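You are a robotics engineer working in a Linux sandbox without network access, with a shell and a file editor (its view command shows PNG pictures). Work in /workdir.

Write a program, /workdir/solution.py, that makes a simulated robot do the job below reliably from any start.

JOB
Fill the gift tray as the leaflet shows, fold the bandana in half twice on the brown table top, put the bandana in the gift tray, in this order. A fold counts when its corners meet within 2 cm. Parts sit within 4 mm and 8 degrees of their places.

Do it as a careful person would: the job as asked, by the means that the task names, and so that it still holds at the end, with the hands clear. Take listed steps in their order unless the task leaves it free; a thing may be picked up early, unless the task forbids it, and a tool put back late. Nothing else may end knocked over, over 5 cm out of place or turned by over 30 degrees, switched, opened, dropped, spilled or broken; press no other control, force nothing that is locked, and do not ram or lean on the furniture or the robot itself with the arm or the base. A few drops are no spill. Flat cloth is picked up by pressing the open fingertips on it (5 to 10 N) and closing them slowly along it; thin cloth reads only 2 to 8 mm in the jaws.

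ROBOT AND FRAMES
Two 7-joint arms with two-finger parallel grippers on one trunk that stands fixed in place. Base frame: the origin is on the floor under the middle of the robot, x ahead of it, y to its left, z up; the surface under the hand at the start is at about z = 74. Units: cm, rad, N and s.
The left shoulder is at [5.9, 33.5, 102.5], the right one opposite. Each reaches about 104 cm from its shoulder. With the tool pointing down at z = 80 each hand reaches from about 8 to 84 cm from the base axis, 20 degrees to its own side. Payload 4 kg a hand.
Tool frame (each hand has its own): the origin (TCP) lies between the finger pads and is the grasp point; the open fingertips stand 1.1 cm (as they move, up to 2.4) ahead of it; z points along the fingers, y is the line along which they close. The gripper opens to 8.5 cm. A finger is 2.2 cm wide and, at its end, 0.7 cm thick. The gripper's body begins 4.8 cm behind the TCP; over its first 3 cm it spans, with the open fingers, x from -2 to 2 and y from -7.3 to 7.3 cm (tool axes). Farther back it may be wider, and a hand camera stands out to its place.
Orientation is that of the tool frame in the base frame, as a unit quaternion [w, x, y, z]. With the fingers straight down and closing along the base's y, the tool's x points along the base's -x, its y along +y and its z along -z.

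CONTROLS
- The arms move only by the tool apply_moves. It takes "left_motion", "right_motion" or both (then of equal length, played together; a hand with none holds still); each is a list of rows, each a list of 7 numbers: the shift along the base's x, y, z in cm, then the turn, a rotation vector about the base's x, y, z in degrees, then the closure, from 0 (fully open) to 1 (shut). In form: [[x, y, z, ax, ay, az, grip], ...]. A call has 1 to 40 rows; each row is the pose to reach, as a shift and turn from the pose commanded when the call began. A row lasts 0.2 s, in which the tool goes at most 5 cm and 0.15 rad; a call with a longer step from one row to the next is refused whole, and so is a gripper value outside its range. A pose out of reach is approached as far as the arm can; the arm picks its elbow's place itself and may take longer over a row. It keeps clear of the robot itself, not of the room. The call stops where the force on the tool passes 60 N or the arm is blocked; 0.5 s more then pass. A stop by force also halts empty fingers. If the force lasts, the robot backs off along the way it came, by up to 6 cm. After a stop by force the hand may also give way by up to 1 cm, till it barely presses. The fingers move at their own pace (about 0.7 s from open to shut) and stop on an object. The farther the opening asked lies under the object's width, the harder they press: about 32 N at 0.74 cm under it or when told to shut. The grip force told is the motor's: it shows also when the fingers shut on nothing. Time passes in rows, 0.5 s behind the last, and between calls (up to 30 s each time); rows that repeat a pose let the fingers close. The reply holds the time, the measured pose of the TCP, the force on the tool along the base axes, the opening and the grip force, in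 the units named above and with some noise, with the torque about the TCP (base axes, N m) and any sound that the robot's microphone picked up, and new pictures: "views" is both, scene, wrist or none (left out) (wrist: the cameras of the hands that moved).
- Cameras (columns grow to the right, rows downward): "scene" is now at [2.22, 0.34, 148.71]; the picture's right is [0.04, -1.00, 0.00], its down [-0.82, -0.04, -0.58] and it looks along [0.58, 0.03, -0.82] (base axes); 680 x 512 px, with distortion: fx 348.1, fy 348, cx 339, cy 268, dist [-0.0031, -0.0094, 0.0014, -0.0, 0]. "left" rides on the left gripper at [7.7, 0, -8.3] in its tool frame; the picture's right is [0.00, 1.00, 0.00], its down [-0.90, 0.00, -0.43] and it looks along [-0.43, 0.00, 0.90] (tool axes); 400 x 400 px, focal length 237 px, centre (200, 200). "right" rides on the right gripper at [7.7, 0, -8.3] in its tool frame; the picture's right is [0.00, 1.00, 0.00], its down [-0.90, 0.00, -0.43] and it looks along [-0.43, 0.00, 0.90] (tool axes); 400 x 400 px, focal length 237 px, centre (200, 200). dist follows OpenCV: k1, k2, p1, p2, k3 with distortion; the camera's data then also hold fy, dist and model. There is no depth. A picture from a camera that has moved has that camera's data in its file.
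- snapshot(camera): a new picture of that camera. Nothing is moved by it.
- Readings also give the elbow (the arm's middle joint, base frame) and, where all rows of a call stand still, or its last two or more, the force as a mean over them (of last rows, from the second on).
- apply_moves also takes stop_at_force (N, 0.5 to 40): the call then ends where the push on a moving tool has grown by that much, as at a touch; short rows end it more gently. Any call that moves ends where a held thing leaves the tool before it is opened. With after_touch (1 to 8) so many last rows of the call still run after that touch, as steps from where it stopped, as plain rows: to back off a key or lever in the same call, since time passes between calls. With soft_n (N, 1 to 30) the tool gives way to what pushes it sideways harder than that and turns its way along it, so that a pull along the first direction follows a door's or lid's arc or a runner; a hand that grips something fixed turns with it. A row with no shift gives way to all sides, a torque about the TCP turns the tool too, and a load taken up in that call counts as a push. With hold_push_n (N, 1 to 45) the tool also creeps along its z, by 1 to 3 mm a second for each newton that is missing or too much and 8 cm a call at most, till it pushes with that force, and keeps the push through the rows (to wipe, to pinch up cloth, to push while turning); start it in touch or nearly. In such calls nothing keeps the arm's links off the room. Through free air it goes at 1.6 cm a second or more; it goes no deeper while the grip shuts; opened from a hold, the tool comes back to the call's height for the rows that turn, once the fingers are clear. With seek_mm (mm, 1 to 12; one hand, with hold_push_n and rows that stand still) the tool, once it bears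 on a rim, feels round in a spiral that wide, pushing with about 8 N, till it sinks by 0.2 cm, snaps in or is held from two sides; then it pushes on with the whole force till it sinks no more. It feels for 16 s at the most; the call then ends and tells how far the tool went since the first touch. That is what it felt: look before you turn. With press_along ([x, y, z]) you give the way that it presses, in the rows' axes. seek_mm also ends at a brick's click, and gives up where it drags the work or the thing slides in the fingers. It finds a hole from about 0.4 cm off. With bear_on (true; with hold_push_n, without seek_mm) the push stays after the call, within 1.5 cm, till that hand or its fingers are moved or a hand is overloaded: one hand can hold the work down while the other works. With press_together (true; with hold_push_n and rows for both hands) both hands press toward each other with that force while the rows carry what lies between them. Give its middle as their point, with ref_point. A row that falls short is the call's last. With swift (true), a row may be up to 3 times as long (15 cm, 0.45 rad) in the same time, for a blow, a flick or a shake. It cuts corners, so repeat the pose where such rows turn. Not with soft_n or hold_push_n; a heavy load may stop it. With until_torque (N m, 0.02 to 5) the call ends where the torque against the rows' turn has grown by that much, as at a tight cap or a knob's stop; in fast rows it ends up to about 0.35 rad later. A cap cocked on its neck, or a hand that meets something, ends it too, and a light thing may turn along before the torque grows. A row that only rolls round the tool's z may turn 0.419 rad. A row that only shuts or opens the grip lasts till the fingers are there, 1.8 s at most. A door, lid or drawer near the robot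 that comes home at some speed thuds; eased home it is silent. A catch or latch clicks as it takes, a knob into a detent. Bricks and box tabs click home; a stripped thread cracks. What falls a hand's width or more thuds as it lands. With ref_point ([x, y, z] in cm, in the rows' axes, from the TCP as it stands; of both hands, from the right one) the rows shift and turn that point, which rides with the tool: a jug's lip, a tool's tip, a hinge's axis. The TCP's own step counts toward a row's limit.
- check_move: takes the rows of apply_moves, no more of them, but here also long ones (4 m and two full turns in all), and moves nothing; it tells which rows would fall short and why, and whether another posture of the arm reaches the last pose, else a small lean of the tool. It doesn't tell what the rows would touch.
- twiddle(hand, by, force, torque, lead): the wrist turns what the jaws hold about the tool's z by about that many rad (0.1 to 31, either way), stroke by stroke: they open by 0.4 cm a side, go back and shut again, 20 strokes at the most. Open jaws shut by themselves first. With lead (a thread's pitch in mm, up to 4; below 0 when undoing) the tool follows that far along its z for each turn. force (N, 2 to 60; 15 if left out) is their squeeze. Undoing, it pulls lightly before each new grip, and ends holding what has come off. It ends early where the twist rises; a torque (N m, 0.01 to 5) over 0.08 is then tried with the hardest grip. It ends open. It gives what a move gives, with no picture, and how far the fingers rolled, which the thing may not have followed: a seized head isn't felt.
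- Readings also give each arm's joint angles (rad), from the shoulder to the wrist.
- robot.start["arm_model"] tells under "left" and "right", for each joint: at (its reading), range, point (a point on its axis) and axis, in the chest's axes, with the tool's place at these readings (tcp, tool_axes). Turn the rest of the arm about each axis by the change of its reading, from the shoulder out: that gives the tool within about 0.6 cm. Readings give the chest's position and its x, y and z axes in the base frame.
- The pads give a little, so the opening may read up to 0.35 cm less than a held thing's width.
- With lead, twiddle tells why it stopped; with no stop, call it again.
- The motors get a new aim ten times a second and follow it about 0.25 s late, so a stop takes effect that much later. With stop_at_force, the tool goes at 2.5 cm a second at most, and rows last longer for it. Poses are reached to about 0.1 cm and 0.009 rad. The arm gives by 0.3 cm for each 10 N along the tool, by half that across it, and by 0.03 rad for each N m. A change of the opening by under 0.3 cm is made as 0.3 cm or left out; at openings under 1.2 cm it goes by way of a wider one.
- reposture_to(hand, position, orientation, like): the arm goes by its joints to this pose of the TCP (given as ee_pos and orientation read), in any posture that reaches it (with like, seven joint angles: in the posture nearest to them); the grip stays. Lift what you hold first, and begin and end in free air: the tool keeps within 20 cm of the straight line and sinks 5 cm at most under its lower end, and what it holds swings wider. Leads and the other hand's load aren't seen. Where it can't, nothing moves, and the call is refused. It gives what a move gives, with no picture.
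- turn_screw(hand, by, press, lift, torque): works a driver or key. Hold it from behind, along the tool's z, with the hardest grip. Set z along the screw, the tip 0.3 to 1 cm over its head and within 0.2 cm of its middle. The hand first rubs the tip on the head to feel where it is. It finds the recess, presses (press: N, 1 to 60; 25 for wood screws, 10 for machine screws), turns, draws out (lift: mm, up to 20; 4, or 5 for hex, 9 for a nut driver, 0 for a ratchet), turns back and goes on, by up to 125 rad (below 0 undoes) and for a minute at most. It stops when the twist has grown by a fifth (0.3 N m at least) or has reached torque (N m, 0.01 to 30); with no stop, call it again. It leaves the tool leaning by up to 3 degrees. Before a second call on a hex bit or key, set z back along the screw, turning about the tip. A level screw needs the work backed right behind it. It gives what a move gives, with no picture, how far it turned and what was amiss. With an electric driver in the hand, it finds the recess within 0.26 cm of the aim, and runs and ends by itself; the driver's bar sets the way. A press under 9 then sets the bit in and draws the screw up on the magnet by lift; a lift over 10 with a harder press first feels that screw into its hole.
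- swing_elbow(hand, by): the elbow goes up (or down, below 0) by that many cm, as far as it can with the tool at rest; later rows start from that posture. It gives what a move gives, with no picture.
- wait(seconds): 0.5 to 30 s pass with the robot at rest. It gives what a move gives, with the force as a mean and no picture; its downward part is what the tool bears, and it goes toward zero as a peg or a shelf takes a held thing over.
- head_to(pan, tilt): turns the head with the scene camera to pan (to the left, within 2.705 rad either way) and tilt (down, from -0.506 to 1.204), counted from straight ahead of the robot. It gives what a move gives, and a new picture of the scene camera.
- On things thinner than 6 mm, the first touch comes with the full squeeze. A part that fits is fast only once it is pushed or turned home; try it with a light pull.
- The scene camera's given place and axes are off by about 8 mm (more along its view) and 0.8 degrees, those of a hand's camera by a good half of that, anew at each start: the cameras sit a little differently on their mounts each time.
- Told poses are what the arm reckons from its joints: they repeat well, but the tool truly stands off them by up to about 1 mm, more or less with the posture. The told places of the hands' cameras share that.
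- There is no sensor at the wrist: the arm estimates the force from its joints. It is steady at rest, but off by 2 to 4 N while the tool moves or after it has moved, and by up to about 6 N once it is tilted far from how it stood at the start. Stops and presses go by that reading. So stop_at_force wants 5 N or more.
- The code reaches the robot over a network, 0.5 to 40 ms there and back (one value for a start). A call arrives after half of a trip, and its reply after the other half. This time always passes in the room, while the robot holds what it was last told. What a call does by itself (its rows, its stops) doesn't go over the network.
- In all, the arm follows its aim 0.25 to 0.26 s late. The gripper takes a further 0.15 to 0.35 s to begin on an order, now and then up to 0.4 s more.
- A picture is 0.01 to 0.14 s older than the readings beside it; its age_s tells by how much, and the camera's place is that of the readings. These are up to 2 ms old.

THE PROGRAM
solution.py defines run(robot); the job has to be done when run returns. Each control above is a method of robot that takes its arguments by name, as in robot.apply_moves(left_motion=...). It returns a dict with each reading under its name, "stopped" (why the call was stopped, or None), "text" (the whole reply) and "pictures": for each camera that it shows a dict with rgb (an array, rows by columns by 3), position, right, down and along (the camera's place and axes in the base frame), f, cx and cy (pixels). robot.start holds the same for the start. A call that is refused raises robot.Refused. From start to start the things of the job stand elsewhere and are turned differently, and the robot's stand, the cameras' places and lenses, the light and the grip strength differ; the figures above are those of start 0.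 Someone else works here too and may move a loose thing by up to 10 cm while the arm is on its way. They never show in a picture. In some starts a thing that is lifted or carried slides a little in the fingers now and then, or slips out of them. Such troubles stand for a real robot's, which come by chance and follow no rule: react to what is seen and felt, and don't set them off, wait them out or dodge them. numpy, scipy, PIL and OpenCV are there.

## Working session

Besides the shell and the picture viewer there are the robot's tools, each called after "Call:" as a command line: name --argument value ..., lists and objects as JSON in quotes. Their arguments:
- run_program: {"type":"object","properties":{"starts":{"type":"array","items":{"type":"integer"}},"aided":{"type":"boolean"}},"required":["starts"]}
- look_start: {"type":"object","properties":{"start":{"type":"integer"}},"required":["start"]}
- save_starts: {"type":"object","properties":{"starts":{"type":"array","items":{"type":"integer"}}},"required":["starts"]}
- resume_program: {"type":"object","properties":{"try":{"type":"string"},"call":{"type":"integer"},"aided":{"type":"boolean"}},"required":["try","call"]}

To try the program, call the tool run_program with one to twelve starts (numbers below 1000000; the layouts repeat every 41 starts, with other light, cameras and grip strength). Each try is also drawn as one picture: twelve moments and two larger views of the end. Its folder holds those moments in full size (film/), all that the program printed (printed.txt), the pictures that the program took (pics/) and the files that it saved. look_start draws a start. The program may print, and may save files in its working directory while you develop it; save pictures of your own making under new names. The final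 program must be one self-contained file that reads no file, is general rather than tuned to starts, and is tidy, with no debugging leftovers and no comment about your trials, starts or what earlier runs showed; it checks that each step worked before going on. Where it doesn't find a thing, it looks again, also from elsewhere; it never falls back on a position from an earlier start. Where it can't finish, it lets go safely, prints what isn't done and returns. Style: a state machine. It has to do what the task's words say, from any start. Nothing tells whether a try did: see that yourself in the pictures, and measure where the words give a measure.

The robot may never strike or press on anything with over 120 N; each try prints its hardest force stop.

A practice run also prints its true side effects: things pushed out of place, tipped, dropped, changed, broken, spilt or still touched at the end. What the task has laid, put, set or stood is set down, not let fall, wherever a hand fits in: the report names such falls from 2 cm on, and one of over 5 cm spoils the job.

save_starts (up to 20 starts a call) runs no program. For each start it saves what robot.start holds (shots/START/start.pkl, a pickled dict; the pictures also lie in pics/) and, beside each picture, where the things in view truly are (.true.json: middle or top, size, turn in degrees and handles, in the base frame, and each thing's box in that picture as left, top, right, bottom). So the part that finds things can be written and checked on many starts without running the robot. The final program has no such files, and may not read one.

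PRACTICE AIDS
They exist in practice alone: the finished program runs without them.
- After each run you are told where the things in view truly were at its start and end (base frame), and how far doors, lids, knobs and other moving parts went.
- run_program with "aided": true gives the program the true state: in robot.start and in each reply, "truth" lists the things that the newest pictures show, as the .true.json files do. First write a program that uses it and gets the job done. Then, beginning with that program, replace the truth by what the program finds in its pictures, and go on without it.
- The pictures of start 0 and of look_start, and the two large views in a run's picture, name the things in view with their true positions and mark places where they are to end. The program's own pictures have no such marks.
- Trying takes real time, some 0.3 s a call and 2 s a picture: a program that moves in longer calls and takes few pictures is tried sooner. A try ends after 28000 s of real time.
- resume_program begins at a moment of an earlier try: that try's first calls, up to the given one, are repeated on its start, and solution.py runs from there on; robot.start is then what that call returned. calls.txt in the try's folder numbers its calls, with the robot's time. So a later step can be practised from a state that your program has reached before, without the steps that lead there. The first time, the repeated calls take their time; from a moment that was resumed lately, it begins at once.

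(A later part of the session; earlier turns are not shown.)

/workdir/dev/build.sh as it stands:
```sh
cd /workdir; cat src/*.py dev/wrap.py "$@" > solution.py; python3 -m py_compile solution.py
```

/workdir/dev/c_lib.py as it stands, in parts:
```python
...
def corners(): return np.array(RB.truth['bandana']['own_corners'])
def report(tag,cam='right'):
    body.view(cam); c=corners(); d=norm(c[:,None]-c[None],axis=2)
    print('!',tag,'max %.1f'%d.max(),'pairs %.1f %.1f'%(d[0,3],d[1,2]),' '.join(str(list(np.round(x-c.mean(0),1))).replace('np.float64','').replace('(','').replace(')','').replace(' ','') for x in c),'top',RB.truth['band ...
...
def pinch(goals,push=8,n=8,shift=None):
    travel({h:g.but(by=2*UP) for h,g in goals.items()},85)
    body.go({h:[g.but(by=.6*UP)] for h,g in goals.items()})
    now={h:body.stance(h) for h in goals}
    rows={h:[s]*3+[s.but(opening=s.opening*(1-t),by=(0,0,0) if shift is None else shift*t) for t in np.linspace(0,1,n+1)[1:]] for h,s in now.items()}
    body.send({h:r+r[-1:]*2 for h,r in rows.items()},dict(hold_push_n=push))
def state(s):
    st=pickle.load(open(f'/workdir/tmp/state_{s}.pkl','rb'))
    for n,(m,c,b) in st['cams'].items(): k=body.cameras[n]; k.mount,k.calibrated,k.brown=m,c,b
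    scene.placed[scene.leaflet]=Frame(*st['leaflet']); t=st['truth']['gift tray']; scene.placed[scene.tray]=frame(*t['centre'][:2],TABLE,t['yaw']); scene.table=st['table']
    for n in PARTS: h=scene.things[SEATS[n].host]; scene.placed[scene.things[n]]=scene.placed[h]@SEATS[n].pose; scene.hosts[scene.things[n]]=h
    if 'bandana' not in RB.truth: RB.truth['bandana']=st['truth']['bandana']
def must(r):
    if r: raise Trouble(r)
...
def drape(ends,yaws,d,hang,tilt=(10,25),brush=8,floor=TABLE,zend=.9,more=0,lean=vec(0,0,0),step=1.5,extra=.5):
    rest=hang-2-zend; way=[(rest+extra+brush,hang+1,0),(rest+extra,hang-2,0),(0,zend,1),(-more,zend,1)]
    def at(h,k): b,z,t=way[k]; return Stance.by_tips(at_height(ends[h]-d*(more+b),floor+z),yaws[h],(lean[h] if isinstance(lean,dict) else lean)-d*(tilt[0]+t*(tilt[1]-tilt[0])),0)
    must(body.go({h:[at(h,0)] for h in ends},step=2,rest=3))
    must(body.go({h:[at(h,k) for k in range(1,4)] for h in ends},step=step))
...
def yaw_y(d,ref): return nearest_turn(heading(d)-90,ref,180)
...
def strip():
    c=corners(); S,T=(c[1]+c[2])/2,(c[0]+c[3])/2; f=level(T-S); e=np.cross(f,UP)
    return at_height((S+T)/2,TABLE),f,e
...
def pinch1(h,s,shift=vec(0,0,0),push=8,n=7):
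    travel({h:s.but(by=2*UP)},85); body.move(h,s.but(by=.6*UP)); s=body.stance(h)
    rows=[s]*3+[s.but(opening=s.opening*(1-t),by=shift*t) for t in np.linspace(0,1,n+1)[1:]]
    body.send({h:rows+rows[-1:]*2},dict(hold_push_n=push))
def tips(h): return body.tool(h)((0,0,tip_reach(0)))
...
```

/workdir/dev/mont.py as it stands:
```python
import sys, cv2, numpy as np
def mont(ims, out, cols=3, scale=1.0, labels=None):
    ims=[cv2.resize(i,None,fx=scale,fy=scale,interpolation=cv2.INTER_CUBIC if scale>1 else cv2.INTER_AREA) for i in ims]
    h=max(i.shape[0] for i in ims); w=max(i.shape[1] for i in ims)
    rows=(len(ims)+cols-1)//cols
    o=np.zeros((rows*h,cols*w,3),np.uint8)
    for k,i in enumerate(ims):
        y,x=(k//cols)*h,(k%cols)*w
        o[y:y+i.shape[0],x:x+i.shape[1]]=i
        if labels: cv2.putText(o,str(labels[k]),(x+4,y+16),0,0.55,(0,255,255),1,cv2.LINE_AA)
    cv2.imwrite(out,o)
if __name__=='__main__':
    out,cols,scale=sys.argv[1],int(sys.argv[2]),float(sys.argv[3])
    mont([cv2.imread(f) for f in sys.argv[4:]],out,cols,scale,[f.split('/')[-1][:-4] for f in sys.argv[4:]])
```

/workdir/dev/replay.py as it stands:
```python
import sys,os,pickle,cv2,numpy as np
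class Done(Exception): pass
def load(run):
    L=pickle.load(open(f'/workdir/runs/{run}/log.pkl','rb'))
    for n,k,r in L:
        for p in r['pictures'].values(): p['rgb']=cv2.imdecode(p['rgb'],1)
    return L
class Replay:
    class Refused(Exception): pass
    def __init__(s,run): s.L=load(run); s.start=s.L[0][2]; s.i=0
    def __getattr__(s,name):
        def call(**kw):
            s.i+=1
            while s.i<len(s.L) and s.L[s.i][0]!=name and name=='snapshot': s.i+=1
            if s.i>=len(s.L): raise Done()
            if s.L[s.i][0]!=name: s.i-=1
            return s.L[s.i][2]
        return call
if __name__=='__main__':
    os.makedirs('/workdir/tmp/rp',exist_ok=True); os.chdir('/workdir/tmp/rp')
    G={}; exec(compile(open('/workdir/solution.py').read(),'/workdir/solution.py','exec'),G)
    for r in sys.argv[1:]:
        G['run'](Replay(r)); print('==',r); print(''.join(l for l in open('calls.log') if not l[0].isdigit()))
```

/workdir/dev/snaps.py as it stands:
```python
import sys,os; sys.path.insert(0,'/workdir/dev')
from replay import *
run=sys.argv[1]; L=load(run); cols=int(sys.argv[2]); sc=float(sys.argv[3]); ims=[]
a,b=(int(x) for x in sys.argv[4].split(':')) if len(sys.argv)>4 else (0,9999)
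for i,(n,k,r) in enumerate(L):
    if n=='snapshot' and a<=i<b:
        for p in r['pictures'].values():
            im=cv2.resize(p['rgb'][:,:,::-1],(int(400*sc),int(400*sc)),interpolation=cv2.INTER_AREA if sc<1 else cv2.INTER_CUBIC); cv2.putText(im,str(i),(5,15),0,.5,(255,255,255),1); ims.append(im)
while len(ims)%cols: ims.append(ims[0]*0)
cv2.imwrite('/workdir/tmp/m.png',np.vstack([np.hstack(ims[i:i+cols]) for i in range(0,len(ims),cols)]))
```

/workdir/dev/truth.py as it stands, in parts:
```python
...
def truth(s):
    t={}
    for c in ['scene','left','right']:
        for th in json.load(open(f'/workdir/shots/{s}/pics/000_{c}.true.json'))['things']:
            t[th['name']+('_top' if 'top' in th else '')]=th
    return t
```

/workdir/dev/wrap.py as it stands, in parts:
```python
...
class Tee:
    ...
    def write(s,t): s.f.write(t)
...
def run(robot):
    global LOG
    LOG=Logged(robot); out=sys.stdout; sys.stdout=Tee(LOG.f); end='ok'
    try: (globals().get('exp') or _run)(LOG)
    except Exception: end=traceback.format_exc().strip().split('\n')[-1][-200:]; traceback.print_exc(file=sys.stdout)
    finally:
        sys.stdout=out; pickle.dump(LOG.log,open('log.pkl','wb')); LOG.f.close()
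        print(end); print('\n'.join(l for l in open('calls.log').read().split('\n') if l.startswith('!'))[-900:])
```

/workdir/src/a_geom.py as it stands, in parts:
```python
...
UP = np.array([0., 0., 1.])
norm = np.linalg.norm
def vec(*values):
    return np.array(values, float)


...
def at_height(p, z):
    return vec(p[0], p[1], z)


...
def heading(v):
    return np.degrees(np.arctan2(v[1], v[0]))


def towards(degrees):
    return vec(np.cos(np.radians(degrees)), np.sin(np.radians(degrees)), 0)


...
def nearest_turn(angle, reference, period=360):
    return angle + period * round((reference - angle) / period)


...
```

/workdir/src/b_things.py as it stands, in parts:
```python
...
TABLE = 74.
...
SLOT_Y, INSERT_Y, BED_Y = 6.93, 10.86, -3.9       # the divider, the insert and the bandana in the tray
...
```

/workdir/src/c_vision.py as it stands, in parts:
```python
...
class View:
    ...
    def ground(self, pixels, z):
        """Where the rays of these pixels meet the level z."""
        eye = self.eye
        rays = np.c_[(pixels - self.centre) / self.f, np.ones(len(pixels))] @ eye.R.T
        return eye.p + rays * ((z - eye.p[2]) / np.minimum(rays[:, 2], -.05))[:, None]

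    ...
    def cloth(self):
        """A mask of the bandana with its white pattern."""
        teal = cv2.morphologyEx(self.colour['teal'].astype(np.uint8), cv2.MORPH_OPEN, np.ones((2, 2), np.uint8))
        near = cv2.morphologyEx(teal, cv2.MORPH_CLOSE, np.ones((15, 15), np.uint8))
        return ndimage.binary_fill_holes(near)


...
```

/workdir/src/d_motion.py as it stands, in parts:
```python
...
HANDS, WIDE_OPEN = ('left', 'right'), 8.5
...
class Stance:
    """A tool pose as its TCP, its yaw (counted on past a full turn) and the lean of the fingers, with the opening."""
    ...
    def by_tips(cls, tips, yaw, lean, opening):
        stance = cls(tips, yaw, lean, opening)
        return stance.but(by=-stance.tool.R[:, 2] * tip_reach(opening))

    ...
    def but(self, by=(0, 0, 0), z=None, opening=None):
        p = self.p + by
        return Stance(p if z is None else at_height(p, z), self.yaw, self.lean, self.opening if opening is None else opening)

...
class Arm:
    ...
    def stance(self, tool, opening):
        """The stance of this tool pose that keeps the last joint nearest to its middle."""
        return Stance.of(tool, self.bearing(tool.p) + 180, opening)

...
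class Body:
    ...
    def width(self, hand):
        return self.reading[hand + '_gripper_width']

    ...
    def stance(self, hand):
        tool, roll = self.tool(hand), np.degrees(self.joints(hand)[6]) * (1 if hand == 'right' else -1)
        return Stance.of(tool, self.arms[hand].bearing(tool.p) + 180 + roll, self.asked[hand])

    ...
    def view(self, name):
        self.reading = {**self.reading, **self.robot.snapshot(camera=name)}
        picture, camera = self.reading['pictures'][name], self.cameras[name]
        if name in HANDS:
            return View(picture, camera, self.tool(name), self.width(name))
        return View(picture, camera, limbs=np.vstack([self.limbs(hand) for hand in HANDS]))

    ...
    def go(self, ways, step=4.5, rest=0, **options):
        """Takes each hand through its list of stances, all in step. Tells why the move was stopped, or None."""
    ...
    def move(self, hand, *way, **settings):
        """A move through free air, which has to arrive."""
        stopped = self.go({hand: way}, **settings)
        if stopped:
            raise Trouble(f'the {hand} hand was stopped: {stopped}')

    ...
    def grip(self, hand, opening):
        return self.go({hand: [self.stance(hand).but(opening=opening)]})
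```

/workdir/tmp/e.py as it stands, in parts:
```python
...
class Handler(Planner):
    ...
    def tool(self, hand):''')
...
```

Call:
resume_program --try "019_start3" --call 209 --aided true

```text
start 3: the program ran to its end; ended at 403 s after 20 calls; force stops 0; side effects: none; picture: runs/032_start3/film.png
truly, at the start (base frame, cm): gift tray middle [53.8, -55.0, 75.5], turned 113.0 degrees; divider bar middle [66.0, -17.8, 75.8], turned -89.0 degrees; velvet insert middle [73.2, -14.7, 77.3], turned 86.0 degrees; yellow miniature middle [43.3, -34.6, 76.5], turned -137.0 degrees; green miniature middle [50.1, -20.1, 76.5], turned -103.0 degrees; blue miniature middle [50.8, -27.3, 76.5], turned -113.0 degrees; pink miniature middle [54.1, -16.8, 76.5], turned 137.0 degrees; hand cream pot middle [56.7, -23.3, 75.6], turned 67.0 degrees; gold scarf ring middle [56.0, -31.5, 74.7], turned -102.0 degrees; silver scarf ring middle [60.9, -17.7, 74.7], turned 17.0 degrees; bandana middle [53.4, 17.0, 74.2], its own corners [[33.7, 28.6, 74.2], [41.2, -2.3, 74.1], [73.1, 4.5, 74.3], [65.8, 36.7, 74.1]], 94% lying open; brown table top top [70.5, -13.0, 74.0], turned -90.0 degrees; gift tray top [57.3, -53.5, 74.4], turned 113.0 degrees
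truly, at the end (base frame, cm): gift tray middle [53.5, -55.5, 75.5], turned 113.0 degrees; divider bar middle [47.3, -58.1, 76.2], turned -67.0 degrees; velvet insert middle [43.5, -59.6, 77.7], turned 113.0 degrees; yellow miniature middle [46.6, -67.2, 79.1], turned 113.0 degrees; green miniature middle [45.4, -64.3, 79.1], turned 112.0 degrees; blue miniature middle [44.3, -61.5, 79.1], turned 113.0 degrees; pink miniature middle [43.1, -58.5, 79.1], turned 113.0 degrees; hand cream pot middle [41.6, -55.2, 78.2], turned 121.0 degrees; gold scarf ring middle [40.3, -51.9, 78.9], turned -102.0 degrees; silver scarf ring middle [40.3, -52.0, 80.4], turned 15.0 degrees; bandana middle [47.9, 16.0, 75.1], its own corners [[54.3, 10.0, 74.1], [55.9, 5.5, 74.2], [55.9, 5.0, 74.5], [55.6, 13.3, 74.1]], 27% lying open; brown table top top [70.5, -13.0, 74.0], turned -90.0 degrees; gift tray top [57.0, -54.0, 74.4], turned 113.0 degrees
<run_path>.Trouble: the arm fell short
! job state(3);RB.head_to(pan=.1,tilt=1.0);fold2e()
! crease max 34.0 pairs 0.7 0.6 [0.6,17.0,-0.2] [-0.9,-16.5,-0.1] [-0.9,-17.0,0.2] [1.1,16.6,0.0] top 76.6 w 8.53 0.47
! pinch max 31.9 pairs 1.0 0.8 [1.1,15.9,-0.1] [-1.3,-15.1,-0.1] [-1.3,-15.9,0.1] [1.4,15.0,0.1] top 76.6 w 0.39 0.29
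! hang max 10.4 pairs 4.5 0.7 [-1.6,4.9,-2.7] [0.4,-4.1,0.7] [0.9,-4.6,0.7] [0.3,3.8,1.2] top 92.7 w 0.39 0.29
! laid max 8.0 pairs 3.8 0.5 [-1.2,1.3,-0.2] [0.3,-2.8,0.0] [0.4,-3.2,0.2] [0.4,4.8,-0.2] top 78.2 w 0.39 0.29
! open max 8.3 pairs 3.5 0.7 [-1.1,1.5,-0.1] [0.5,-2.9,-0.1] [0.5,-3.5,0.3] [0.2,4.8,-0.1] top 78.7 w 3.48 3.51
```

```bash
cd /workdir && python3 dev/snaps.py 032_start3 4 .8; grep -v snaps runs/032_start3/calls.log | cut -c1-190 | tail -14
```

```text
  File "solution.py", line 1402, in run
    try: (globals().get('exp') or _run)(LOG)
         ~~~~~~~~~~~~~~~~~~~~~~~~~~~~~~^^^^^
  File "solution.py", line 1508, in exp
    setup(robot); exec(job(),globals())
                  ~~~~^^^^^^^^^^^^^^^^^
  File "<string>", line 1, in <module>
  File "solution.py", line 1540, in fold2e
    must(body.go({h:[body.stance(h).but(by=-6*body.tool(h).R[:,2]),body.stance(h).but(by=-14*body.tool(h).R[:,2])] for h in P})); report('fold2','left'); body.view('scene')
    ~~~~^^^^^^^^^^^^^^^^^^^^^^^^^^^^^^^^^^^^^^^^^^^^^^^^^^^^^^^^^^^^^^^^^^^^^^^^^^^^^^^^^^^^^^^^^^^^^^^^^^^^^^^^^^^^^^^^^^^^^^^^
  File "solution.py", line 1438, in must
    if r: raise Trouble(r)
          ^^^^^^^^^^^^^^^^
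<run_path>.Trouble: the arm fell short
```

View /workdir/tmp/m.png

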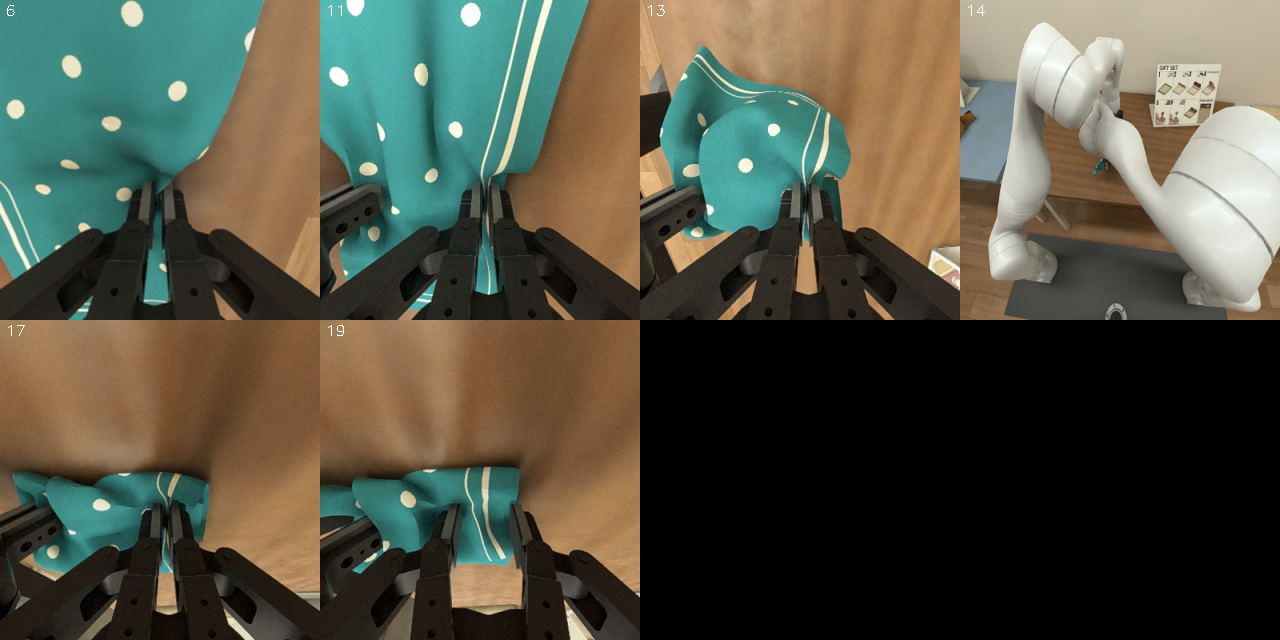

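```bash
cd /workdir && cat >> dev/c_lib.py <<'EOF'
def fold2f(w0=6,a=2,b=13,push=8,n=8,sign=-1,ln=(0,25),end=12,H=17.5,quiet=0,**kw):
    m,f,e=strip(); c=corners(); m=m+e*((c@e).min()-m@e); Y=dict(left=yaw_y(f,180),right=yaw_y(f,360)); P=dict(left=m-e*a,right=m-e*b); LN=dict(left=e*ln[0],right=e*ln[1])
    body.move('right',Stance(at_height(P['right']-f*12-e*3,92),Y['right']))
    pinch({h:Stance.by_tips(P[h]+UP*(.2+1.1*np.sin(np.radians(norm(LN[h])))),Y[h],LN[h],w0) for h in P},push,n); report('pinch')
    P={h:at_height(tips(h),TABLE) for h in HANDS}; d=-f*sign
    must(body.go({h:[body.stance(h).but(by=H*UP)] for h in P},step=2,rest=3)); report('hang')
    drape({h:P[h]+d*end for h in P},Y,d,17.2-w0/2,lean=LN,**kw); body.view('left')
    must(body.go({h:[body.stance(h).but(opening=3)] for h in P}))
    must(body.go({h:[body.stance(h).but(by=-4*body.tool(h).R[:,2]),body.stance(h).but(by=-4*body.tool(h).R[:,2]+6*UP)] for h in P})); report('fold2')
    body.move('left',Stance((45,45,98),body.stance('left').yaw))
    body.move('right',Stance(at_height(P['right']+d*(end-8)+e*5,90),body.stance('right').yaw)); body.view('right')
EOF
sed -i 's/print(end); print(/print(end[:100]); print(/' dev/wrap.py
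sh dev/build.sh dev/c_lib.py; cat > tmp/queue.txt <<'EOF'
state(3);fold2f()
state(3);fold2f(push=14)
state(3);fold2f(push=4)
EOF
```

```text
(no output)
```

Call:
resume_program --try "019_start3" --call 209 --aided true

```text
start 3: the program ran to its end; ended at 418 s after 17 calls; force stops 0; side effects: none; picture: runs/033_start3/film.png
truly, at the start (base frame, cm): gift tray middle [53.8, -55.0, 75.5], turned 113.0 degrees; divider bar middle [66.0, -17.8, 75.8], turned -89.0 degrees; velvet insert middle [73.2, -14.7, 77.3], turned 86.0 degrees; yellow miniature middle [43.3, -34.6, 76.5], turned -137.0 degrees; green miniature middle [50.1, -20.1, 76.5], turned -103.0 degrees; blue miniature middle [50.8, -27.3, 76.5], turned -113.0 degrees; pink miniature middle [54.1, -16.8, 76.5], turned 137.0 degrees; hand cream pot middle [56.7, -23.3, 75.6], turned 67.0 degrees; gold scarf ring middle [56.0, -31.5, 74.7], turned -102.0 degrees; silver scarf ring middle [60.9, -17.7, 74.7], turned 17.0 degrees; bandana middle [53.4, 17.0, 74.2], its own corners [[33.7, 28.6, 74.2], [41.2, -2.3, 74.1], [73.1, 4.5, 74.3], [65.8, 36.7, 74.1]], 94% lying open; brown table top top [70.5, -13.0, 74.0], turned -90.0 degrees; gift tray top [57.3, -53.5, 74.4], turned 113.0 degrees
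truly, at the end (base frame, cm): gift tray middle [53.5, -55.5, 75.5], turned 113.0 degrees; divider bar middle [47.3, -58.1, 76.2], turned -67.0 degrees; velvet insert middle [43.5, -59.6, 77.7], turned 113.0 degrees; yellow miniature middle [46.6, -67.2, 79.1], turned 113.0 degrees; green miniature middle [45.4, -64.3, 79.1], turned 112.0 degrees; blue miniature middle [44.3, -61.5, 79.1], turned 113.0 degrees; bandana middle [49.9, 14.6, 74.7], its own corners [[57.6, 6.6, 74.2], [56.9, 5.6, 74.2], [57.5, 5.5, 74.6], [58.5, 8.6, 74.1]], 25% lying open; brown table top top [70.5, -13.0, 74.0], turned -90.0 degrees
ok
! job state(3);fold2f()
! pinch max 28.8 pairs 1.4 0.5 [-0.1,14.6,-0.2] [-0.4,-14.0,-0.0] [-0.0,-14.2,0.2] [0.7,13.6,-0.0] top 77.1 w 0.36 0.6
! hang max 3.1 pairs 1.5 1.4 [0.3,0.9,-0.3] [-1.0,-0.4,-0.6] [-0.2,-1.5,-0.1] [0.9,1.1,1.1] top 94.1 w 0.31 0.31
! fold2 max 3.4 pairs 2.2 0.7 [-0.0,0.0,-0.1] [-0.7,-1.0,-0.1] [-0.1,-1.1,0.3] [0.9,2.0,-0.2] top 77.8 w 3.04 2.99
```

Call:
resume_program --try "019_start3" --call 209 --aided true

```text
start 3: the program ran to its end; ended at 412 s after 17 calls; force stops 0; side effects: none; picture: runs/034_start3/film.png
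truly, at the start (base frame, cm): gift tray middle [53.8, -55.0, 75.5], turned 113.0 degrees; divider bar middle [66.0, -17.8, 75.8], turned -89.0 degrees; velvet insert middle [73.2, -14.7, 77.3], turned 86.0 degrees; yellow miniature middle [43.3, -34.6, 76.5], turned -137.0 degrees; green miniature middle [50.1, -20.1, 76.5], turned -103.0 degrees; blue miniature middle [50.8, -27.3, 76.5], turned -113.0 degrees; pink miniature middle [54.1, -16.8, 76.5], turned 137.0 degrees; hand cream pot middle [56.7, -23.3, 75.6], turned 67.0 degrees; gold scarf ring middle [56.0, -31.5, 74.7], turned -102.0 degrees; silver scarf ring middle [60.9, -17.7, 74.7], turned 17.0 degrees; bandana middle [53.4, 17.0, 74.2], its own corners [[33.7, 28.6, 74.2], [41.2, -2.3, 74.1], [73.1, 4.5, 74.3], [65.8, 36.7, 74.1]], 94% lying open; brown table top top [70.5, -13.0, 74.0], turned -90.0 degrees; gift tray top [57.3, -53.5, 74.4], turned 113.0 degrees
truly, at the end (base frame, cm): gift tray middle [53.5, -55.5, 75.5], turned 113.0 degrees; divider bar middle [47.3, -58.1, 76.2], turned -67.0 degrees; velvet insert middle [43.5, -59.6, 77.7], turned 113.0 degrees; yellow miniature middle [46.6, -67.2, 79.1], turned 113.0 degrees; green miniature middle [45.4, -64.3, 79.1], turned 112.0 degrees; blue miniature middle [44.3, -61.5, 79.1], turned 113.0 degrees; bandana middle [50.5, 14.7, 74.7], its own corners [[59.0, 7.4, 74.2], [58.5, 6.5, 74.2], [58.4, 5.8, 74.5], [59.7, 9.5, 74.1]], 25% lying open; brown table top top [70.5, -13.0, 74.0], turned -90.0 degrees
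ok
! job state(3);fold2f(push=14)
! pinch max 28.6 pairs 0.9 0.5 [0.1,14.4,-0.2] [-0.5,-13.9,-0.1] [-0.3,-14.2,0.2] [0.6,13.7,0.0] top 77.4 w 0.6 0.31
! hang max 3.8 pairs 1.8 1.2 [0.2,0.5,-0.3] [-0.8,-0.6,-0.3] [-0.3,-1.7,-0.3] [0.8,1.8,0.8] top 93.7 w 0.36 0.31
! fold2 max 3.9 pairs 2.2 0.8 [0.1,0.1,-0.0] [-0.4,-0.8,-0.0] [-0.5,-1.5,0.2] [0.8,2.2,-0.2] top 77.8 w 2.96 2.99
```

Call:
resume_program --try "019_start3" --call 209 --aided true

```text
start 3: the program ran to its end; ended at 417 s after 17 calls; force stops 0; side effects: none; picture: runs/035_start3/film.png
truly, at the start (base frame, cm): gift tray middle [53.8, -55.0, 75.5], turned 113.0 degrees; divider bar middle [66.0, -17.8, 75.8], turned -89.0 degrees; velvet insert middle [73.2, -14.7, 77.3], turned 86.0 degrees; yellow miniature middle [43.3, -34.6, 76.5], turned -137.0 degrees; green miniature middle [50.1, -20.1, 76.5], turned -103.0 degrees; blue miniature middle [50.8, -27.3, 76.5], turned -113.0 degrees; pink miniature middle [54.1, -16.8, 76.5], turned 137.0 degrees; hand cream pot middle [56.7, -23.3, 75.6], turned 67.0 degrees; gold scarf ring middle [56.0, -31.5, 74.7], turned -102.0 degrees; silver scarf ring middle [60.9, -17.7, 74.7], turned 17.0 degrees; bandana middle [53.4, 17.0, 74.2], its own corners [[33.7, 28.6, 74.2], [41.2, -2.3, 74.1], [73.1, 4.5, 74.3], [65.8, 36.7, 74.1]], 94% lying open; brown table top top [70.5, -13.0, 74.0], turned -90.0 degrees; gift tray top [57.3, -53.5, 74.4], turned 113.0 degrees
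truly, at the end (base frame, cm): gift tray middle [53.5, -55.5, 75.5], turned 113.0 degrees; divider bar middle [47.3, -58.1, 76.2], turned -67.0 degrees; velvet insert middle [43.5, -59.6, 77.7], turned 113.0 degrees; yellow miniature middle [46.6, -67.2, 79.1], turned 113.0 degrees; green miniature middle [45.4, -64.3, 79.1], turned 112.0 degrees; blue miniature middle [44.3, -61.5, 79.1], turned 113.0 degrees; bandana middle [49.7, 14.3, 74.7], its own corners [[58.1, 6.8, 74.2], [57.2, 5.8, 74.2], [57.3, 5.7, 74.6], [59.3, 9.1, 74.1]], 26% lying open; brown table top top [70.5, -13.0, 74.0], turned -90.0 degrees
ok
! job state(3);fold2f(push=4)
! pinch max 29.3 pairs 1.9 0.3 [-0.6,15.0,-0.2] [0.0,-14.3,-0.0] [-0.1,-14.3,0.2] [0.6,13.5,-0.0] top 77.0 w 0.47 0.39
! hang max 5.4 pairs 3.4 0.8 [-0.0,0.3,-0.5] [-0.3,-1.2,-0.8] [-0.8,-1.8,-0.5] [1.2,2.7,1.7] top 94.1 w 0.47 0.29
! fold2 max 4.0 pairs 2.6 0.4 [0.1,-0.0,-0.1] [-0.8,-1.0,-0.1] [-0.7,-1.1,0.3] [1.3,2.2,-0.2] top 77.9 w 2.96 2.99
```

```bash
cd /workdir && for i in 3 4 5; do python3 dev/snaps.py 03${i}_start3 5 .65; cp tmp/m.png tmp/m$i.png; done; python3 dev/mont.py tmp/m.png 1 1 tmp/m[345].png
```

```text
(no output)
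```

View /workdir/tmp/m.png

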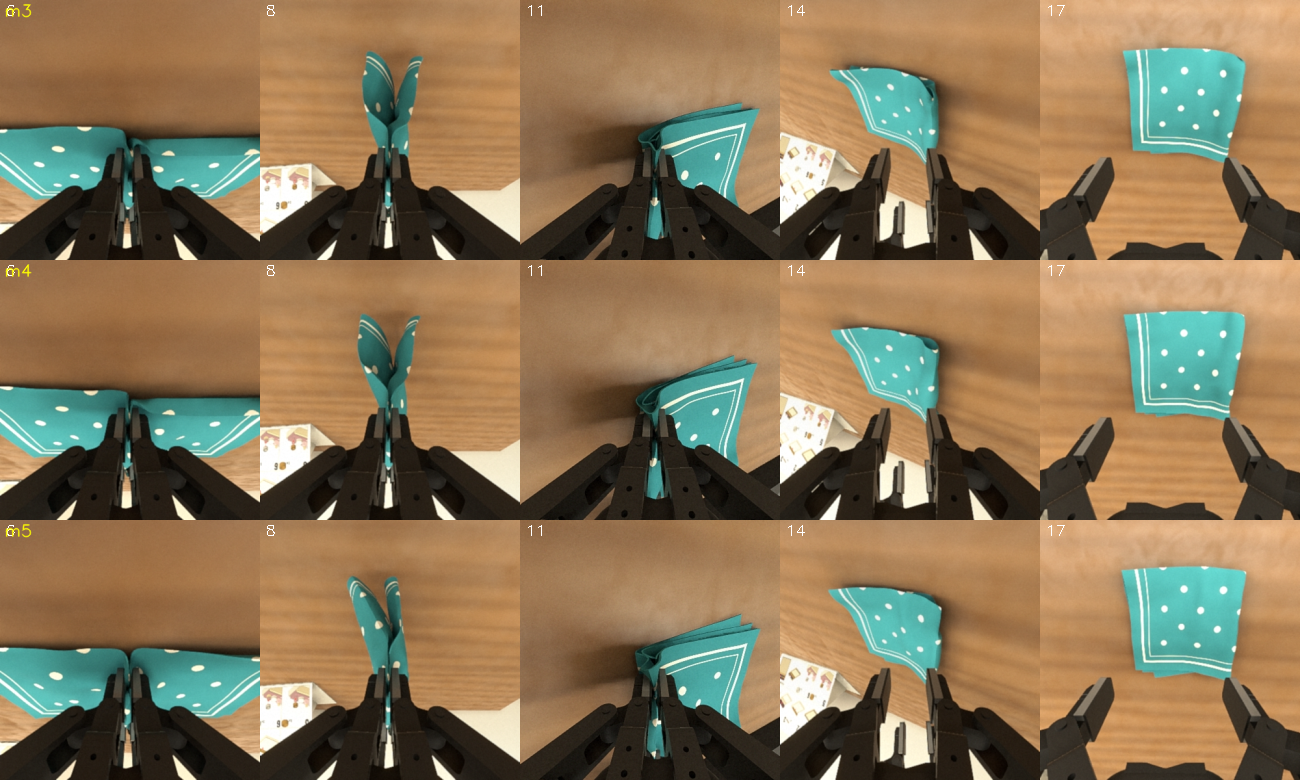

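```bash
cd /workdir && cat >> dev/c_lib.py <<'EOF'
def outline(v,z=TABLE+.3):
    _,lab,st,_=cv2.connectedComponentsWithStats(v.cloth().astype(np.uint8)); r,c=np.nonzero(lab==1+st[1:,4].argmax()); return v.ground(np.c_[c,r],z)
def rel(tag,d,cam='right'):
    body.view(cam); c=corners(); q=c-c.mean(0); e=np.cross(d,UP)
    print('!',tag,'max %.1f'%norm(c[:,None]-c[None],axis=2).max(),'along',np.round(q@d,1),'side',np.round(q@e,1),'z',np.round(q[:,2],1),'top',RB.truth['bandana']['top_z'],'w',body.width('left'),body.width('right'))
def stow(d=vec(0,1,0),w0=5,inn=3.3,side=0,push=8,H=16,into=293,tilt=(10,20),length=16):
    body.move('right',Stance(at_height(corners().mean(0)+d*8-np.cross(d,UP)*8,96),yaw_y(d,180))); rel('before',d)
    o=outline(body.view('right')); e=np.cross(d,UP); back=np.percentile(o@d,99); mid=(np.percentile(o@e,2)+np.percentile(o@e,98))/2
    print('! extent',np.round([back-np.percentile(o@d,.5),np.percentile(o@e,99.5)-np.percentile(o@e,.5)],1))
    Y=yaw_y(d,180); p=at_height(d*(back-inn+w0/2)+e*(mid+side),TABLE+.4)
    pinch1('right',Stance.by_tips(p,Y,(0,0),w0),-d*w0/2,push); rel('pinch',d)
    L=length-inn; t=tips('right')
    must(body.go(dict(right=[Stance.by_tips(at_height(t-d*L*(1-np.cos(a)),TABLE+.5+(L+1.5)*np.sin(a)),Y,(0,0),0) for a in np.radians([15,30,45,60,75,90])]),step=2,rest=2)); rel('hang',d); body.view('scene')
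    bed=scene.placed[scene.tray]((0,BED_Y,0)); D=towards(into); Y2=nearest_turn(Y+into-heading(d),180)
    def at(s,z,t): return Stance.by_tips(at_height(bed+D*s,TABLE+z),Y2,-D*t,0)
    must(body.go(dict(right=[body.stance('right').but(z=TABLE+L+8),at(-14,L+6,0),at(-14,L+1,tilt[0])]),step=2.5,rest=3)); rel('over',D)
    must(body.go(dict(right=[at(-6,L,tilt[0]),at(-2,L-3.5,tilt[0]),at(8.3-inn+1,1.5,tilt[1])]),step=1.5)); rel('laid',D)
    body.grip('right',3); s=body.stance('right'); body.move('right',s.but(by=-4*s.tool.R[:,2]),Stance(at_height(bed,92),Y2)); rel('stowed',D)
EOF
sh dev/build.sh dev/c_lib.py; cat > tmp/queue.txt <<'EOF'
state(3);RB.head_to(pan=-.2,tilt=1.0);stow()
EOF
tail -2 runs/034_start3/calls.txt
```

```text
225 411.7 s apply_moves
226 411.8 s snapshot
```

Call:
resume_program --try "034_start3" --call 226 --aided true

```text
start 3: the program ran to its end; ended at 442 s after 19 calls; force stops 0; side effects: none; picture: runs/036_start3/film.png
truly, at the start (base frame, cm): gift tray middle [53.8, -55.0, 75.5], turned 113.0 degrees; divider bar middle [66.0, -17.8, 75.8], turned -89.0 degrees; velvet insert middle [73.2, -14.7, 77.3], turned 86.0 degrees; yellow miniature middle [43.3, -34.6, 76.5], turned -137.0 degrees; green miniature middle [50.1, -20.1, 76.5], turned -103.0 degrees; blue miniature middle [50.8, -27.3, 76.5], turned -113.0 degrees; pink miniature middle [54.1, -16.8, 76.5], turned 137.0 degrees; hand cream pot middle [56.7, -23.3, 75.6], turned 67.0 degrees; gold scarf ring middle [56.0, -31.5, 74.7], turned -102.0 degrees; silver scarf ring middle [60.9, -17.7, 74.7], turned 17.0 degrees; bandana middle [53.4, 17.0, 74.2], its own corners [[33.7, 28.6, 74.2], [41.2, -2.3, 74.1], [73.1, 4.5, 74.3], [65.8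, 36.7, 74.1]], 94% lying open; brown table top top [70.5, -13.0, 74.0], turned -90.0 degrees; gift tray top [57.3, -53.5, 74.4], turned 113.0 degrees
truly, at the end (base frame, cm): gift tray middle [53.5, -55.5, 75.5], turned 113.0 degrees; divider bar middle [47.3, -58.1, 76.2], turned -67.0 degrees; velvet insert middle [43.5, -59.6, 77.7], turned 113.0 degrees; yellow miniature middle [46.6, -67.2, 79.1], turned 113.0 degrees; green miniature middle [45.4, -64.3, 79.1], turned 112.0 degrees; blue miniature middle [44.3, -61.5, 79.1], turned 113.0 degrees; pink miniature middle [43.1, -58.5, 79.1], turned 113.0 degrees; hand cream pot middle [41.6, -55.2, 78.2], turned 121.0 degrees; gold scarf ring middle [40.3, -51.9, 78.9], turned -102.0 degrees; silver scarf ring middle [40.3, -52.0, 80.4], turned 15.0 degrees; bandana middle [56.1, -55.3, 75.1], its own corners [[46.0, -53.2, 77.0], [45.8, -52.4, 75.8], [46.0, -53.3, 77.3], [46.1, -53.5, 76.0]], 25% lying open; brown table top top [70.5, -13.0, 74.0], turned -90.0 degrees; gift tray top [57.0, -54.0, 74.4], turned 113.0 degrees; leaflet middle [91.6, -37.5, 87.3], turned -82.0 degrees
ok
! job state(3);RB.head_to(pan=-.2,tilt=1.0);stow()
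! before max 3.9 along [ 0.1 -0.8 -1.5  2.2] side [ 0.1 -0.4 -0.5  0.8] z [-0.  -0.   0.2 -0.2] top 77.8 w 8.53 8.53
! extent [16.5 17.6]
! pinch max 3.3 along [-0.1 -0.9 -1.2  2. ] side [ 0.1 -0.3 -0.3  0.5] z [-0.1  0.   0.3 -0.2] top 79.4 w 8.53 0.36
! hang max 5.6 along [ 1.6 -1.1 -2.7  2. ] side [ 1.8 -1.2 -1.8  1. ] z [ 0.3 -0.4 -0.3  0.3] top 91.4 w 8.53 0.31
! over max 7.7 along [ 3.  -2.1 -4.   3.2] side [ 1.9 -0.4 -1.3 -0.1] z [ 0.3 -0.2  0.2 -0.3] top 90.7 w 8.53 0.31
! laid max 1.8 along [ 0.1 -0.7  0.2  0.4] side [ 0.  -0.1  0.1  0. ] z [ 0.5 -0.7  0.8 -0.5] top 79.3 w 8.53 0.31
! stowed max 1.8 along [ 0.1 -0.7  0.2  0.4] side [ 0.  -0.1  0.1  0. ] z [ 0.5 -0.7  0.8 -0.5] top 78.3 w 8.53 8.48
```

```bash
cd /workdir && python3 dev/snaps.py 036_start3 4 .8
```

```text
(no output)
```

View /workdir/tmp/m.png

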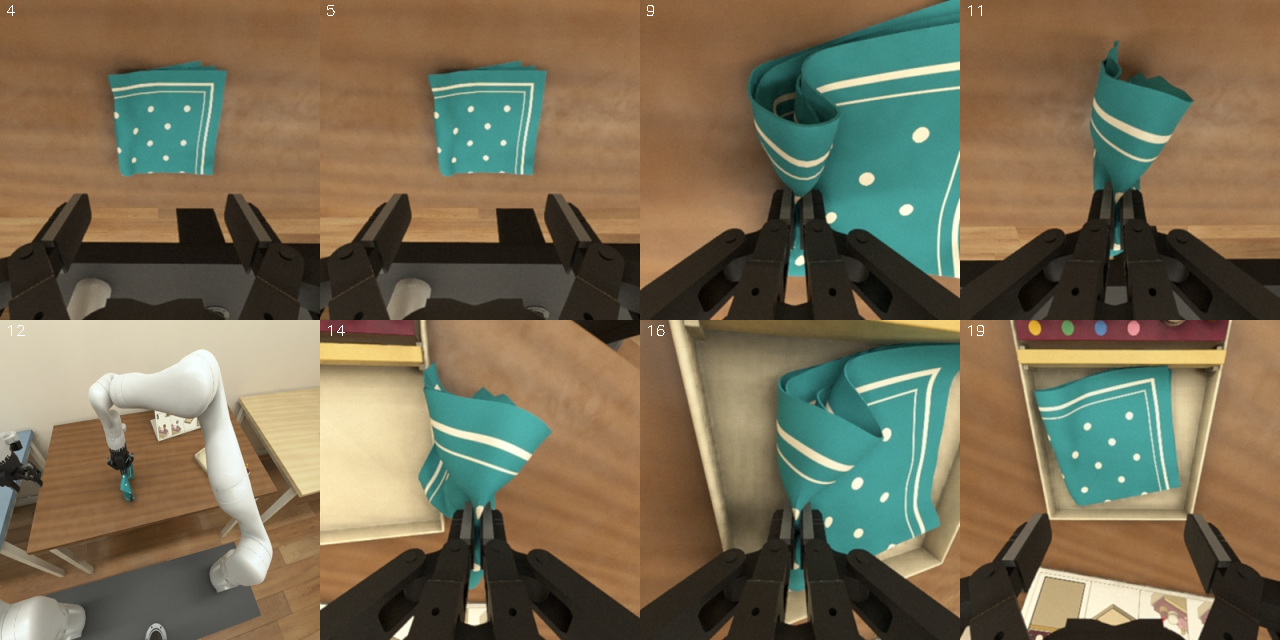

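```bash
cd /workdir && python3 - <<'EOF'
s=open('dev/c_lib.py').read()
s=s.replace('''def rel(tag,d,cam='right'):
    body.view(cam); c=corners(); q=c-c.mean(0); e=np.cross(d,UP)
    print('!',tag,'max %.1f'%norm(c[:,None]-c[None],axis=2).max(),'along',np.round(q@d,1),'side',np.round(q@e,1),'z',np.round(q[:,2],1),'top',RB.truth['bandana']['top_z'],'w',body.width('left'),body.width('right'))''',
'''ORDER=[3,0,1,2]
def fm(v): return ' '.join('%.1f'%x for x in v)
def rel(tag,d,cam='right'):
    body.view(cam); c=corners()[ORDER]; q=c-c.mean(0); e=np.cross(d,UP)
    print('!',tag,'%.1f'%norm(c[:,None]-c[None],axis=2).max(),'al',fm(q@d),'sd',fm(q@e),*(['z',fm(q[:,2])] if np.ptp(q[:,2])>.7 else []),'top',RB.truth['bandana']['top_z'],'w',*[body.width(h) for h in HANDS if body.width(h)<2])''')
i=s.index('def fold2f'); j=s.index('def outline')
s=s[:i]+'''def fold2f(w0=6,a=2,b=13,push=14,n=8,sign=-1,ln=(0,25),end=12,H=17.5,delta=0,wo=3,**kw):
    global ORDER
    ORDER=[3,0,1,2] if sign<0 else [2,1,0,3]
    m,f,e=strip(); d=-f*sign; c=corners(); m=m+e*((c@e).min()-m@e)-d*delta; Y=dict(left=yaw_y(f,180),right=yaw_y(f,360)); P=dict(left=m-e*a,right=m-e*b); LN=dict(left=e*ln[0],right=e*ln[1])
    print('! start',fm(np.abs((c[ORDER]-m)@d)),'e',fm((c[ORDER]-m)@e))
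    body.move('right',Stance(at_height(P['right']-f*12-e*3,92),Y['right']))
    pinch({h:Stance.by_tips(P[h]+UP*(.2+1.1*np.sin(np.radians(norm(LN[h])))),Y[h],LN[h],w0) for h in P},push,n); body.view('right'); c=corners()
    P={h:at_height(tips(h),TABLE) for h in HANDS}
    print('! pinch',fm(np.abs((c[ORDER]-P['left'])@d)),'e',fm((c[ORDER]-m)@e),'w',body.width('left'),body.width('right'))
    must(body.go({h:[body.stance(h).but(by=H*UP)] for h in P},step=2,rest=3)); rel('hang',d)
    drape({h:P[h]+d*end for h in P},Y,d,17.2-w0/2,lean=LN,**kw); rel('laid',d,'left')
    must(body.go({h:[body.stance(h).but(opening=wo,by=UP*wo/2*abs(body.tool(h).R[2,1]))] for h in P}))
    must(body.go({h:[body.stance(h).but(by=-4*body.tool(h).R[:,2]),body.stance(h).but(by=-2*body.tool(h).R[:,2]+6*UP)] for h in P}))
    body.move('left',Stance((45,45,98),body.stance('left').yaw))
    body.move('right',Stance(at_height(P['right']+d*(end-8)+e*5,90),body.stance('right').yaw)); rel('fold2',d)
'''+s[j:]
open('dev/c_lib.py','w').write(s)
EOF
sh dev/build.sh dev/c_lib.py; cat > tmp/queue.txt <<'EOF'
state(3);fold2f(w0=5,zend=.55,more=3,end=13)
state(3);fold2f(w0=5,sign=1,end=4,tilt=(15,45),ln=(5,30),zend=1,wo=2)
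EOF
```

```text
(no output)
```

Call:
resume_program --try "019_start3" --call 209 --aided true

```text
start 3: the program ran to its end; ended at 413 s after 16 calls; force stops 0; side effects: none; picture: runs/037_start3/film.png
truly, at the start (base frame, cm): gift tray middle [53.8, -55.0, 75.5], turned 113.0 degrees; divider bar middle [66.0, -17.8, 75.8], turned -89.0 degrees; velvet insert middle [73.2, -14.7, 77.3], turned 86.0 degrees; yellow miniature middle [43.3, -34.6, 76.5], turned -137.0 degrees; green miniature middle [50.1, -20.1, 76.5], turned -103.0 degrees; blue miniature middle [50.8, -27.3, 76.5], turned -113.0 degrees; pink miniature middle [54.1, -16.8, 76.5], turned 137.0 degrees; hand cream pot middle [56.7, -23.3, 75.6], turned 67.0 degrees; gold scarf ring middle [56.0, -31.5, 74.7], turned -102.0 degrees; silver scarf ring middle [60.9, -17.7, 74.7], turned 17.0 degrees; bandana middle [53.4, 17.0, 74.2], its own corners [[33.7, 28.6, 74.2], [41.2, -2.3, 74.1], [73.1, 4.5, 74.3], [65.8, 36.7, 74.1]], 94% lying open; brown table top top [70.5, -13.0, 74.0], turned -90.0 degrees; gift tray top [57.3, -53.5, 74.4], turned 113.0 degrees
truly, at the end (base frame, cm): gift tray middle [53.5, -55.5, 75.5], turned 113.0 degrees; divider bar middle [47.3, -58.1, 76.2], turned -67.0 degrees; velvet insert middle [43.5, -59.6, 77.7], turned 113.0 degrees; yellow miniature middle [46.6, -67.2, 79.1], turned 113.0 degrees; green miniature middle [45.4, -64.3, 79.1], turned 112.0 degrees; blue miniature middle [44.3, -61.5, 79.1], turned 113.0 degrees; pink miniature middle [43.1, -58.5, 79.1], turned 113.0 degrees; bandana middle [49.2, 15.5, 74.7], its own corners [[54.9, 6.4, 74.2], [55.2, 5.5, 74.4], [56.1, 5.9, 74.8], [56.5, 8.1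, 74.1]], 25% lying open; brown table top top [70.5, -13.0, 74.0], turned -90.0 degrees
ok
! job state(3);fold2f(w0=5,zend=.55,more=3,end=13)
! start 16.5 16.9 16.4 17.0 e 0.5 -0.0 0.2 0.3
! pinch 14.1 14.9 14.9 15.1 e 1.4 0.7 0.1 0.2 w 0.75 0.29
! hang 4.5 al 2.1 1.6 -1.5 -2.3 sd 0.8 -0.4 -0.9 0.4 z 1.0 -0.6 -0.6 0.3 top 93.2 w 0.47 0.29
! laid 2.8 al 1.5 -0.2 -1.0 -0.4 sd 0.8 -0.7 -0.5 0.5 z -0.3 -0.2 0.0 0.4 top 77.0 w 0.47 0.29
! fold2 2.9 al 1.6 -0.1 -1.0 -0.6 sd 0.8 -0.8 -0.5 0.4 z -0.3 -0.2 0.0 0.4 top 77.9 w
```

Call:
resume_program --try "019_start3" --call 209 --aided true

```text
start 3: the program ran to its end; ended at 414 s after 16 calls; force stops 0; side effects: none; picture: runs/038_start3/film.png
truly, at the start (base frame, cm): gift tray middle [53.8, -55.0, 75.5], turned 113.0 degrees; divider bar middle [66.0, -17.8, 75.8], turned -89.0 degrees; velvet insert middle [73.2, -14.7, 77.3], turned 86.0 degrees; yellow miniature middle [43.3, -34.6, 76.5], turned -137.0 degrees; green miniature middle [50.1, -20.1, 76.5], turned -103.0 degrees; blue miniature middle [50.8, -27.3, 76.5], turned -113.0 degrees; pink miniature middle [54.1, -16.8, 76.5], turned 137.0 degrees; hand cream pot middle [56.7, -23.3, 75.6], turned 67.0 degrees; gold scarf ring middle [56.0, -31.5, 74.7], turned -102.0 degrees; silver scarf ring middle [60.9, -17.7, 74.7], turned 17.0 degrees; bandana middle [53.4, 17.0, 74.2], its own corners [[33.7, 28.6, 74.2], [41.2, -2.3, 74.1], [73.1, 4.5, 74.3], [65.8, 36.7, 74.1]], 94% lying open; brown table top top [70.5, -13.0, 74.0], turned -90.0 degrees; gift tray top [57.3, -53.5, 74.4], turned 113.0 degrees
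truly, at the end (base frame, cm): gift tray middle [53.5, -55.5, 75.5], turned 113.0 degrees; divider bar middle [47.3, -58.1, 76.2], turned -67.0 degrees; velvet insert middle [43.5, -59.6, 77.7], turned 113.0 degrees; yellow miniature middle [46.6, -67.2, 79.1], turned 113.0 degrees; green miniature middle [45.4, -64.3, 79.1], turned 112.0 degrees; blue miniature middle [44.3, -61.5, 79.1], turned 113.0 degrees; pink miniature middle [43.1, -58.5, 79.1], turned 113.0 degrees; hand cream pot middle [41.6, -55.2, 78.2], turned 121.0 degrees; gold scarf ring middle [40.3, -51.9, 78.9], turned -102.0 degrees; silver scarf ring middle [40.3, -52.0, 80.4], turned 15.0 degrees; bandana middle [50.3, 10.0, 74.6], its own corners [[57.7, 18.0, 74.4], [58.7, 17.8, 74.2], [59.3, 17.1, 74.1], [58.3, 17.2, 74.6]], 26% lying open; brown table top top [70.5, -13.0, 74.0], turned -90.0 degrees; gift tray top [57.0, -54.0, 74.4], turned 113.0 degrees
ok
! job state(3);fold2f(w0=5,sign=1,end=4,tilt=(15,45),ln=(5,30),zend=1,wo=2)
! start 17.0 16.4 16.9 16.5 e 0.3 0.2 -0.0 0.5
! pinch 14.4 14.1 14.0 13.5 e 1.2 1.0 1.9 2.3 w 0.36 0.68
! hang 3.4 al 1.4 0.6 -0.2 -1.8 sd -0.9 0.1 0.6 0.3 z 0.2 -0.4 -0.1 0.3 top 93.5 w 0.31 0.23
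! laid 1.9 al 0.4 -0.3 -0.5 0.3 sd -0.9 -0.2 0.8 0.2 top 76.9 w 0.31 0.23
! fold2 1.9 al 0.4 -0.3 -0.5 0.3 sd -0.8 -0.2 0.8 0.2 top 76.9 w
```

```bash
cd /workdir && cat >> dev/c_lib.py <<'EOF'
def fold2g(w0=5,a=7.7,push=14,n=8,sign=1,end=10,H=17.5,delta=0,wo=2,tilt=(15,50),zend=1,hang=None,**kw):
    global ORDER
    ORDER=[3,0,1,2] if sign<0 else [2,1,0,3]; h='right'
    m,f,e=strip(); d=-f*sign; c=corners(); m=m+e*((c@e).min()-m@e)-d*delta; Y={h:yaw_y(f,180)}
    pinch({h:Stance.by_tips(m-e*a+UP*.2,Y[h],(0,0),w0)},push,n); body.view(h); c=corners(); P=at_height(tips(h),TABLE)
    print('! pinch',fm(np.abs((c[ORDER]-P)@d)),'e',fm((c[ORDER]-m)@e),'w',body.width(h))
    must(body.go({h:[body.stance(h).but(by=H*UP)]},step=2,rest=3)); rel('hang',d)
    drape({h:P+d*end},Y,d,hang or 18.2-w0/2,tilt=tilt,zend=zend,**kw); body.view(h)
    must(body.go({h:[body.stance(h).but(opening=wo,by=UP*wo/2*abs(body.tool(h).R[2,1]))]}))
    body.move(h,body.stance(h).but(by=-4*body.tool(h).R[:,2]),Stance(at_height(P+d*(end-8),90),Y[h])); rel('fold2',d)
EOF
sh dev/build.sh dev/c_lib.py; cat > tmp/queue.txt <<'EOF'
state(3);fold2g()
state(3);fold2g(w0=4,more=6,end=16)
EOF
```

```text
(no output)
```

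Call:
resume_program --try "019_start3" --call 209 --aided true

```text
start 3: the program ran to its end; ended at 399 s after 12 calls; force stops 0; side effects: none; picture: runs/039_start3/film.png
truly, at the start (base frame, cm): gift tray middle [53.8, -55.0, 75.5], turned 113.0 degrees; divider bar middle [66.0, -17.8, 75.8], turned -89.0 degrees; velvet insert middle [73.2, -14.7, 77.3], turned 86.0 degrees; yellow miniature middle [43.3, -34.6, 76.5], turned -137.0 degrees; green miniature middle [50.1, -20.1, 76.5], turned -103.0 degrees; blue miniature middle [50.8, -27.3, 76.5], turned -113.0 degrees; pink miniature middle [54.1, -16.8, 76.5], turned 137.0 degrees; hand cream pot middle [56.7, -23.3, 75.6], turned 67.0 degrees; gold scarf ring middle [56.0, -31.5, 74.7], turned -102.0 degrees; silver scarf ring middle [60.9, -17.7, 74.7], turned 17.0 degrees; bandana middle [53.4, 17.0, 74.2], its own corners [[33.7, 28.6, 74.2], [41.2, -2.3, 74.1], [73.1, 4.5, 74.3], [65.8, 36.7, 74.1]], 94% lying open; brown table top top [70.5, -13.0, 74.0], turned -90.0 degrees; gift tray top [57.3, -53.5, 74.4], turned 113.0 degrees
truly, at the end (base frame, cm): gift tray middle [53.5, -55.5, 75.5], turned 113.0 degrees; yellow miniature middle [46.6, -67.2, 79.1], turned 113.0 degrees; bandana middle [49.3, 5.3, 74.5], its own corners [[56.5, 14.5, 74.2], [56.5, 14.4, 74.1], [57.2, 13.3, 74.1], [56.0, 13.3, 74.6]], 26% lying open; brown table top top [70.5, -13.0, 74.0], turned -90.0 degrees
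ok
! job state(3);fold2g()
! pinch 15.5 15.2 15.5 14.2 e 0.6 0.5 -0.1 0.4 w 0.36
! hang 6.2 al 2.3 0.9 0.4 -3.6 sd -0.7 -0.0 0.1 0.7 z 0.1 -0.5 -0.7 1.0 top 92.2 w 0.36
! fold2 1.4 al 0.6 -0.5 -0.6 0.6 sd -0.7 0.1 0.1 0.5 top 76.6 w
```

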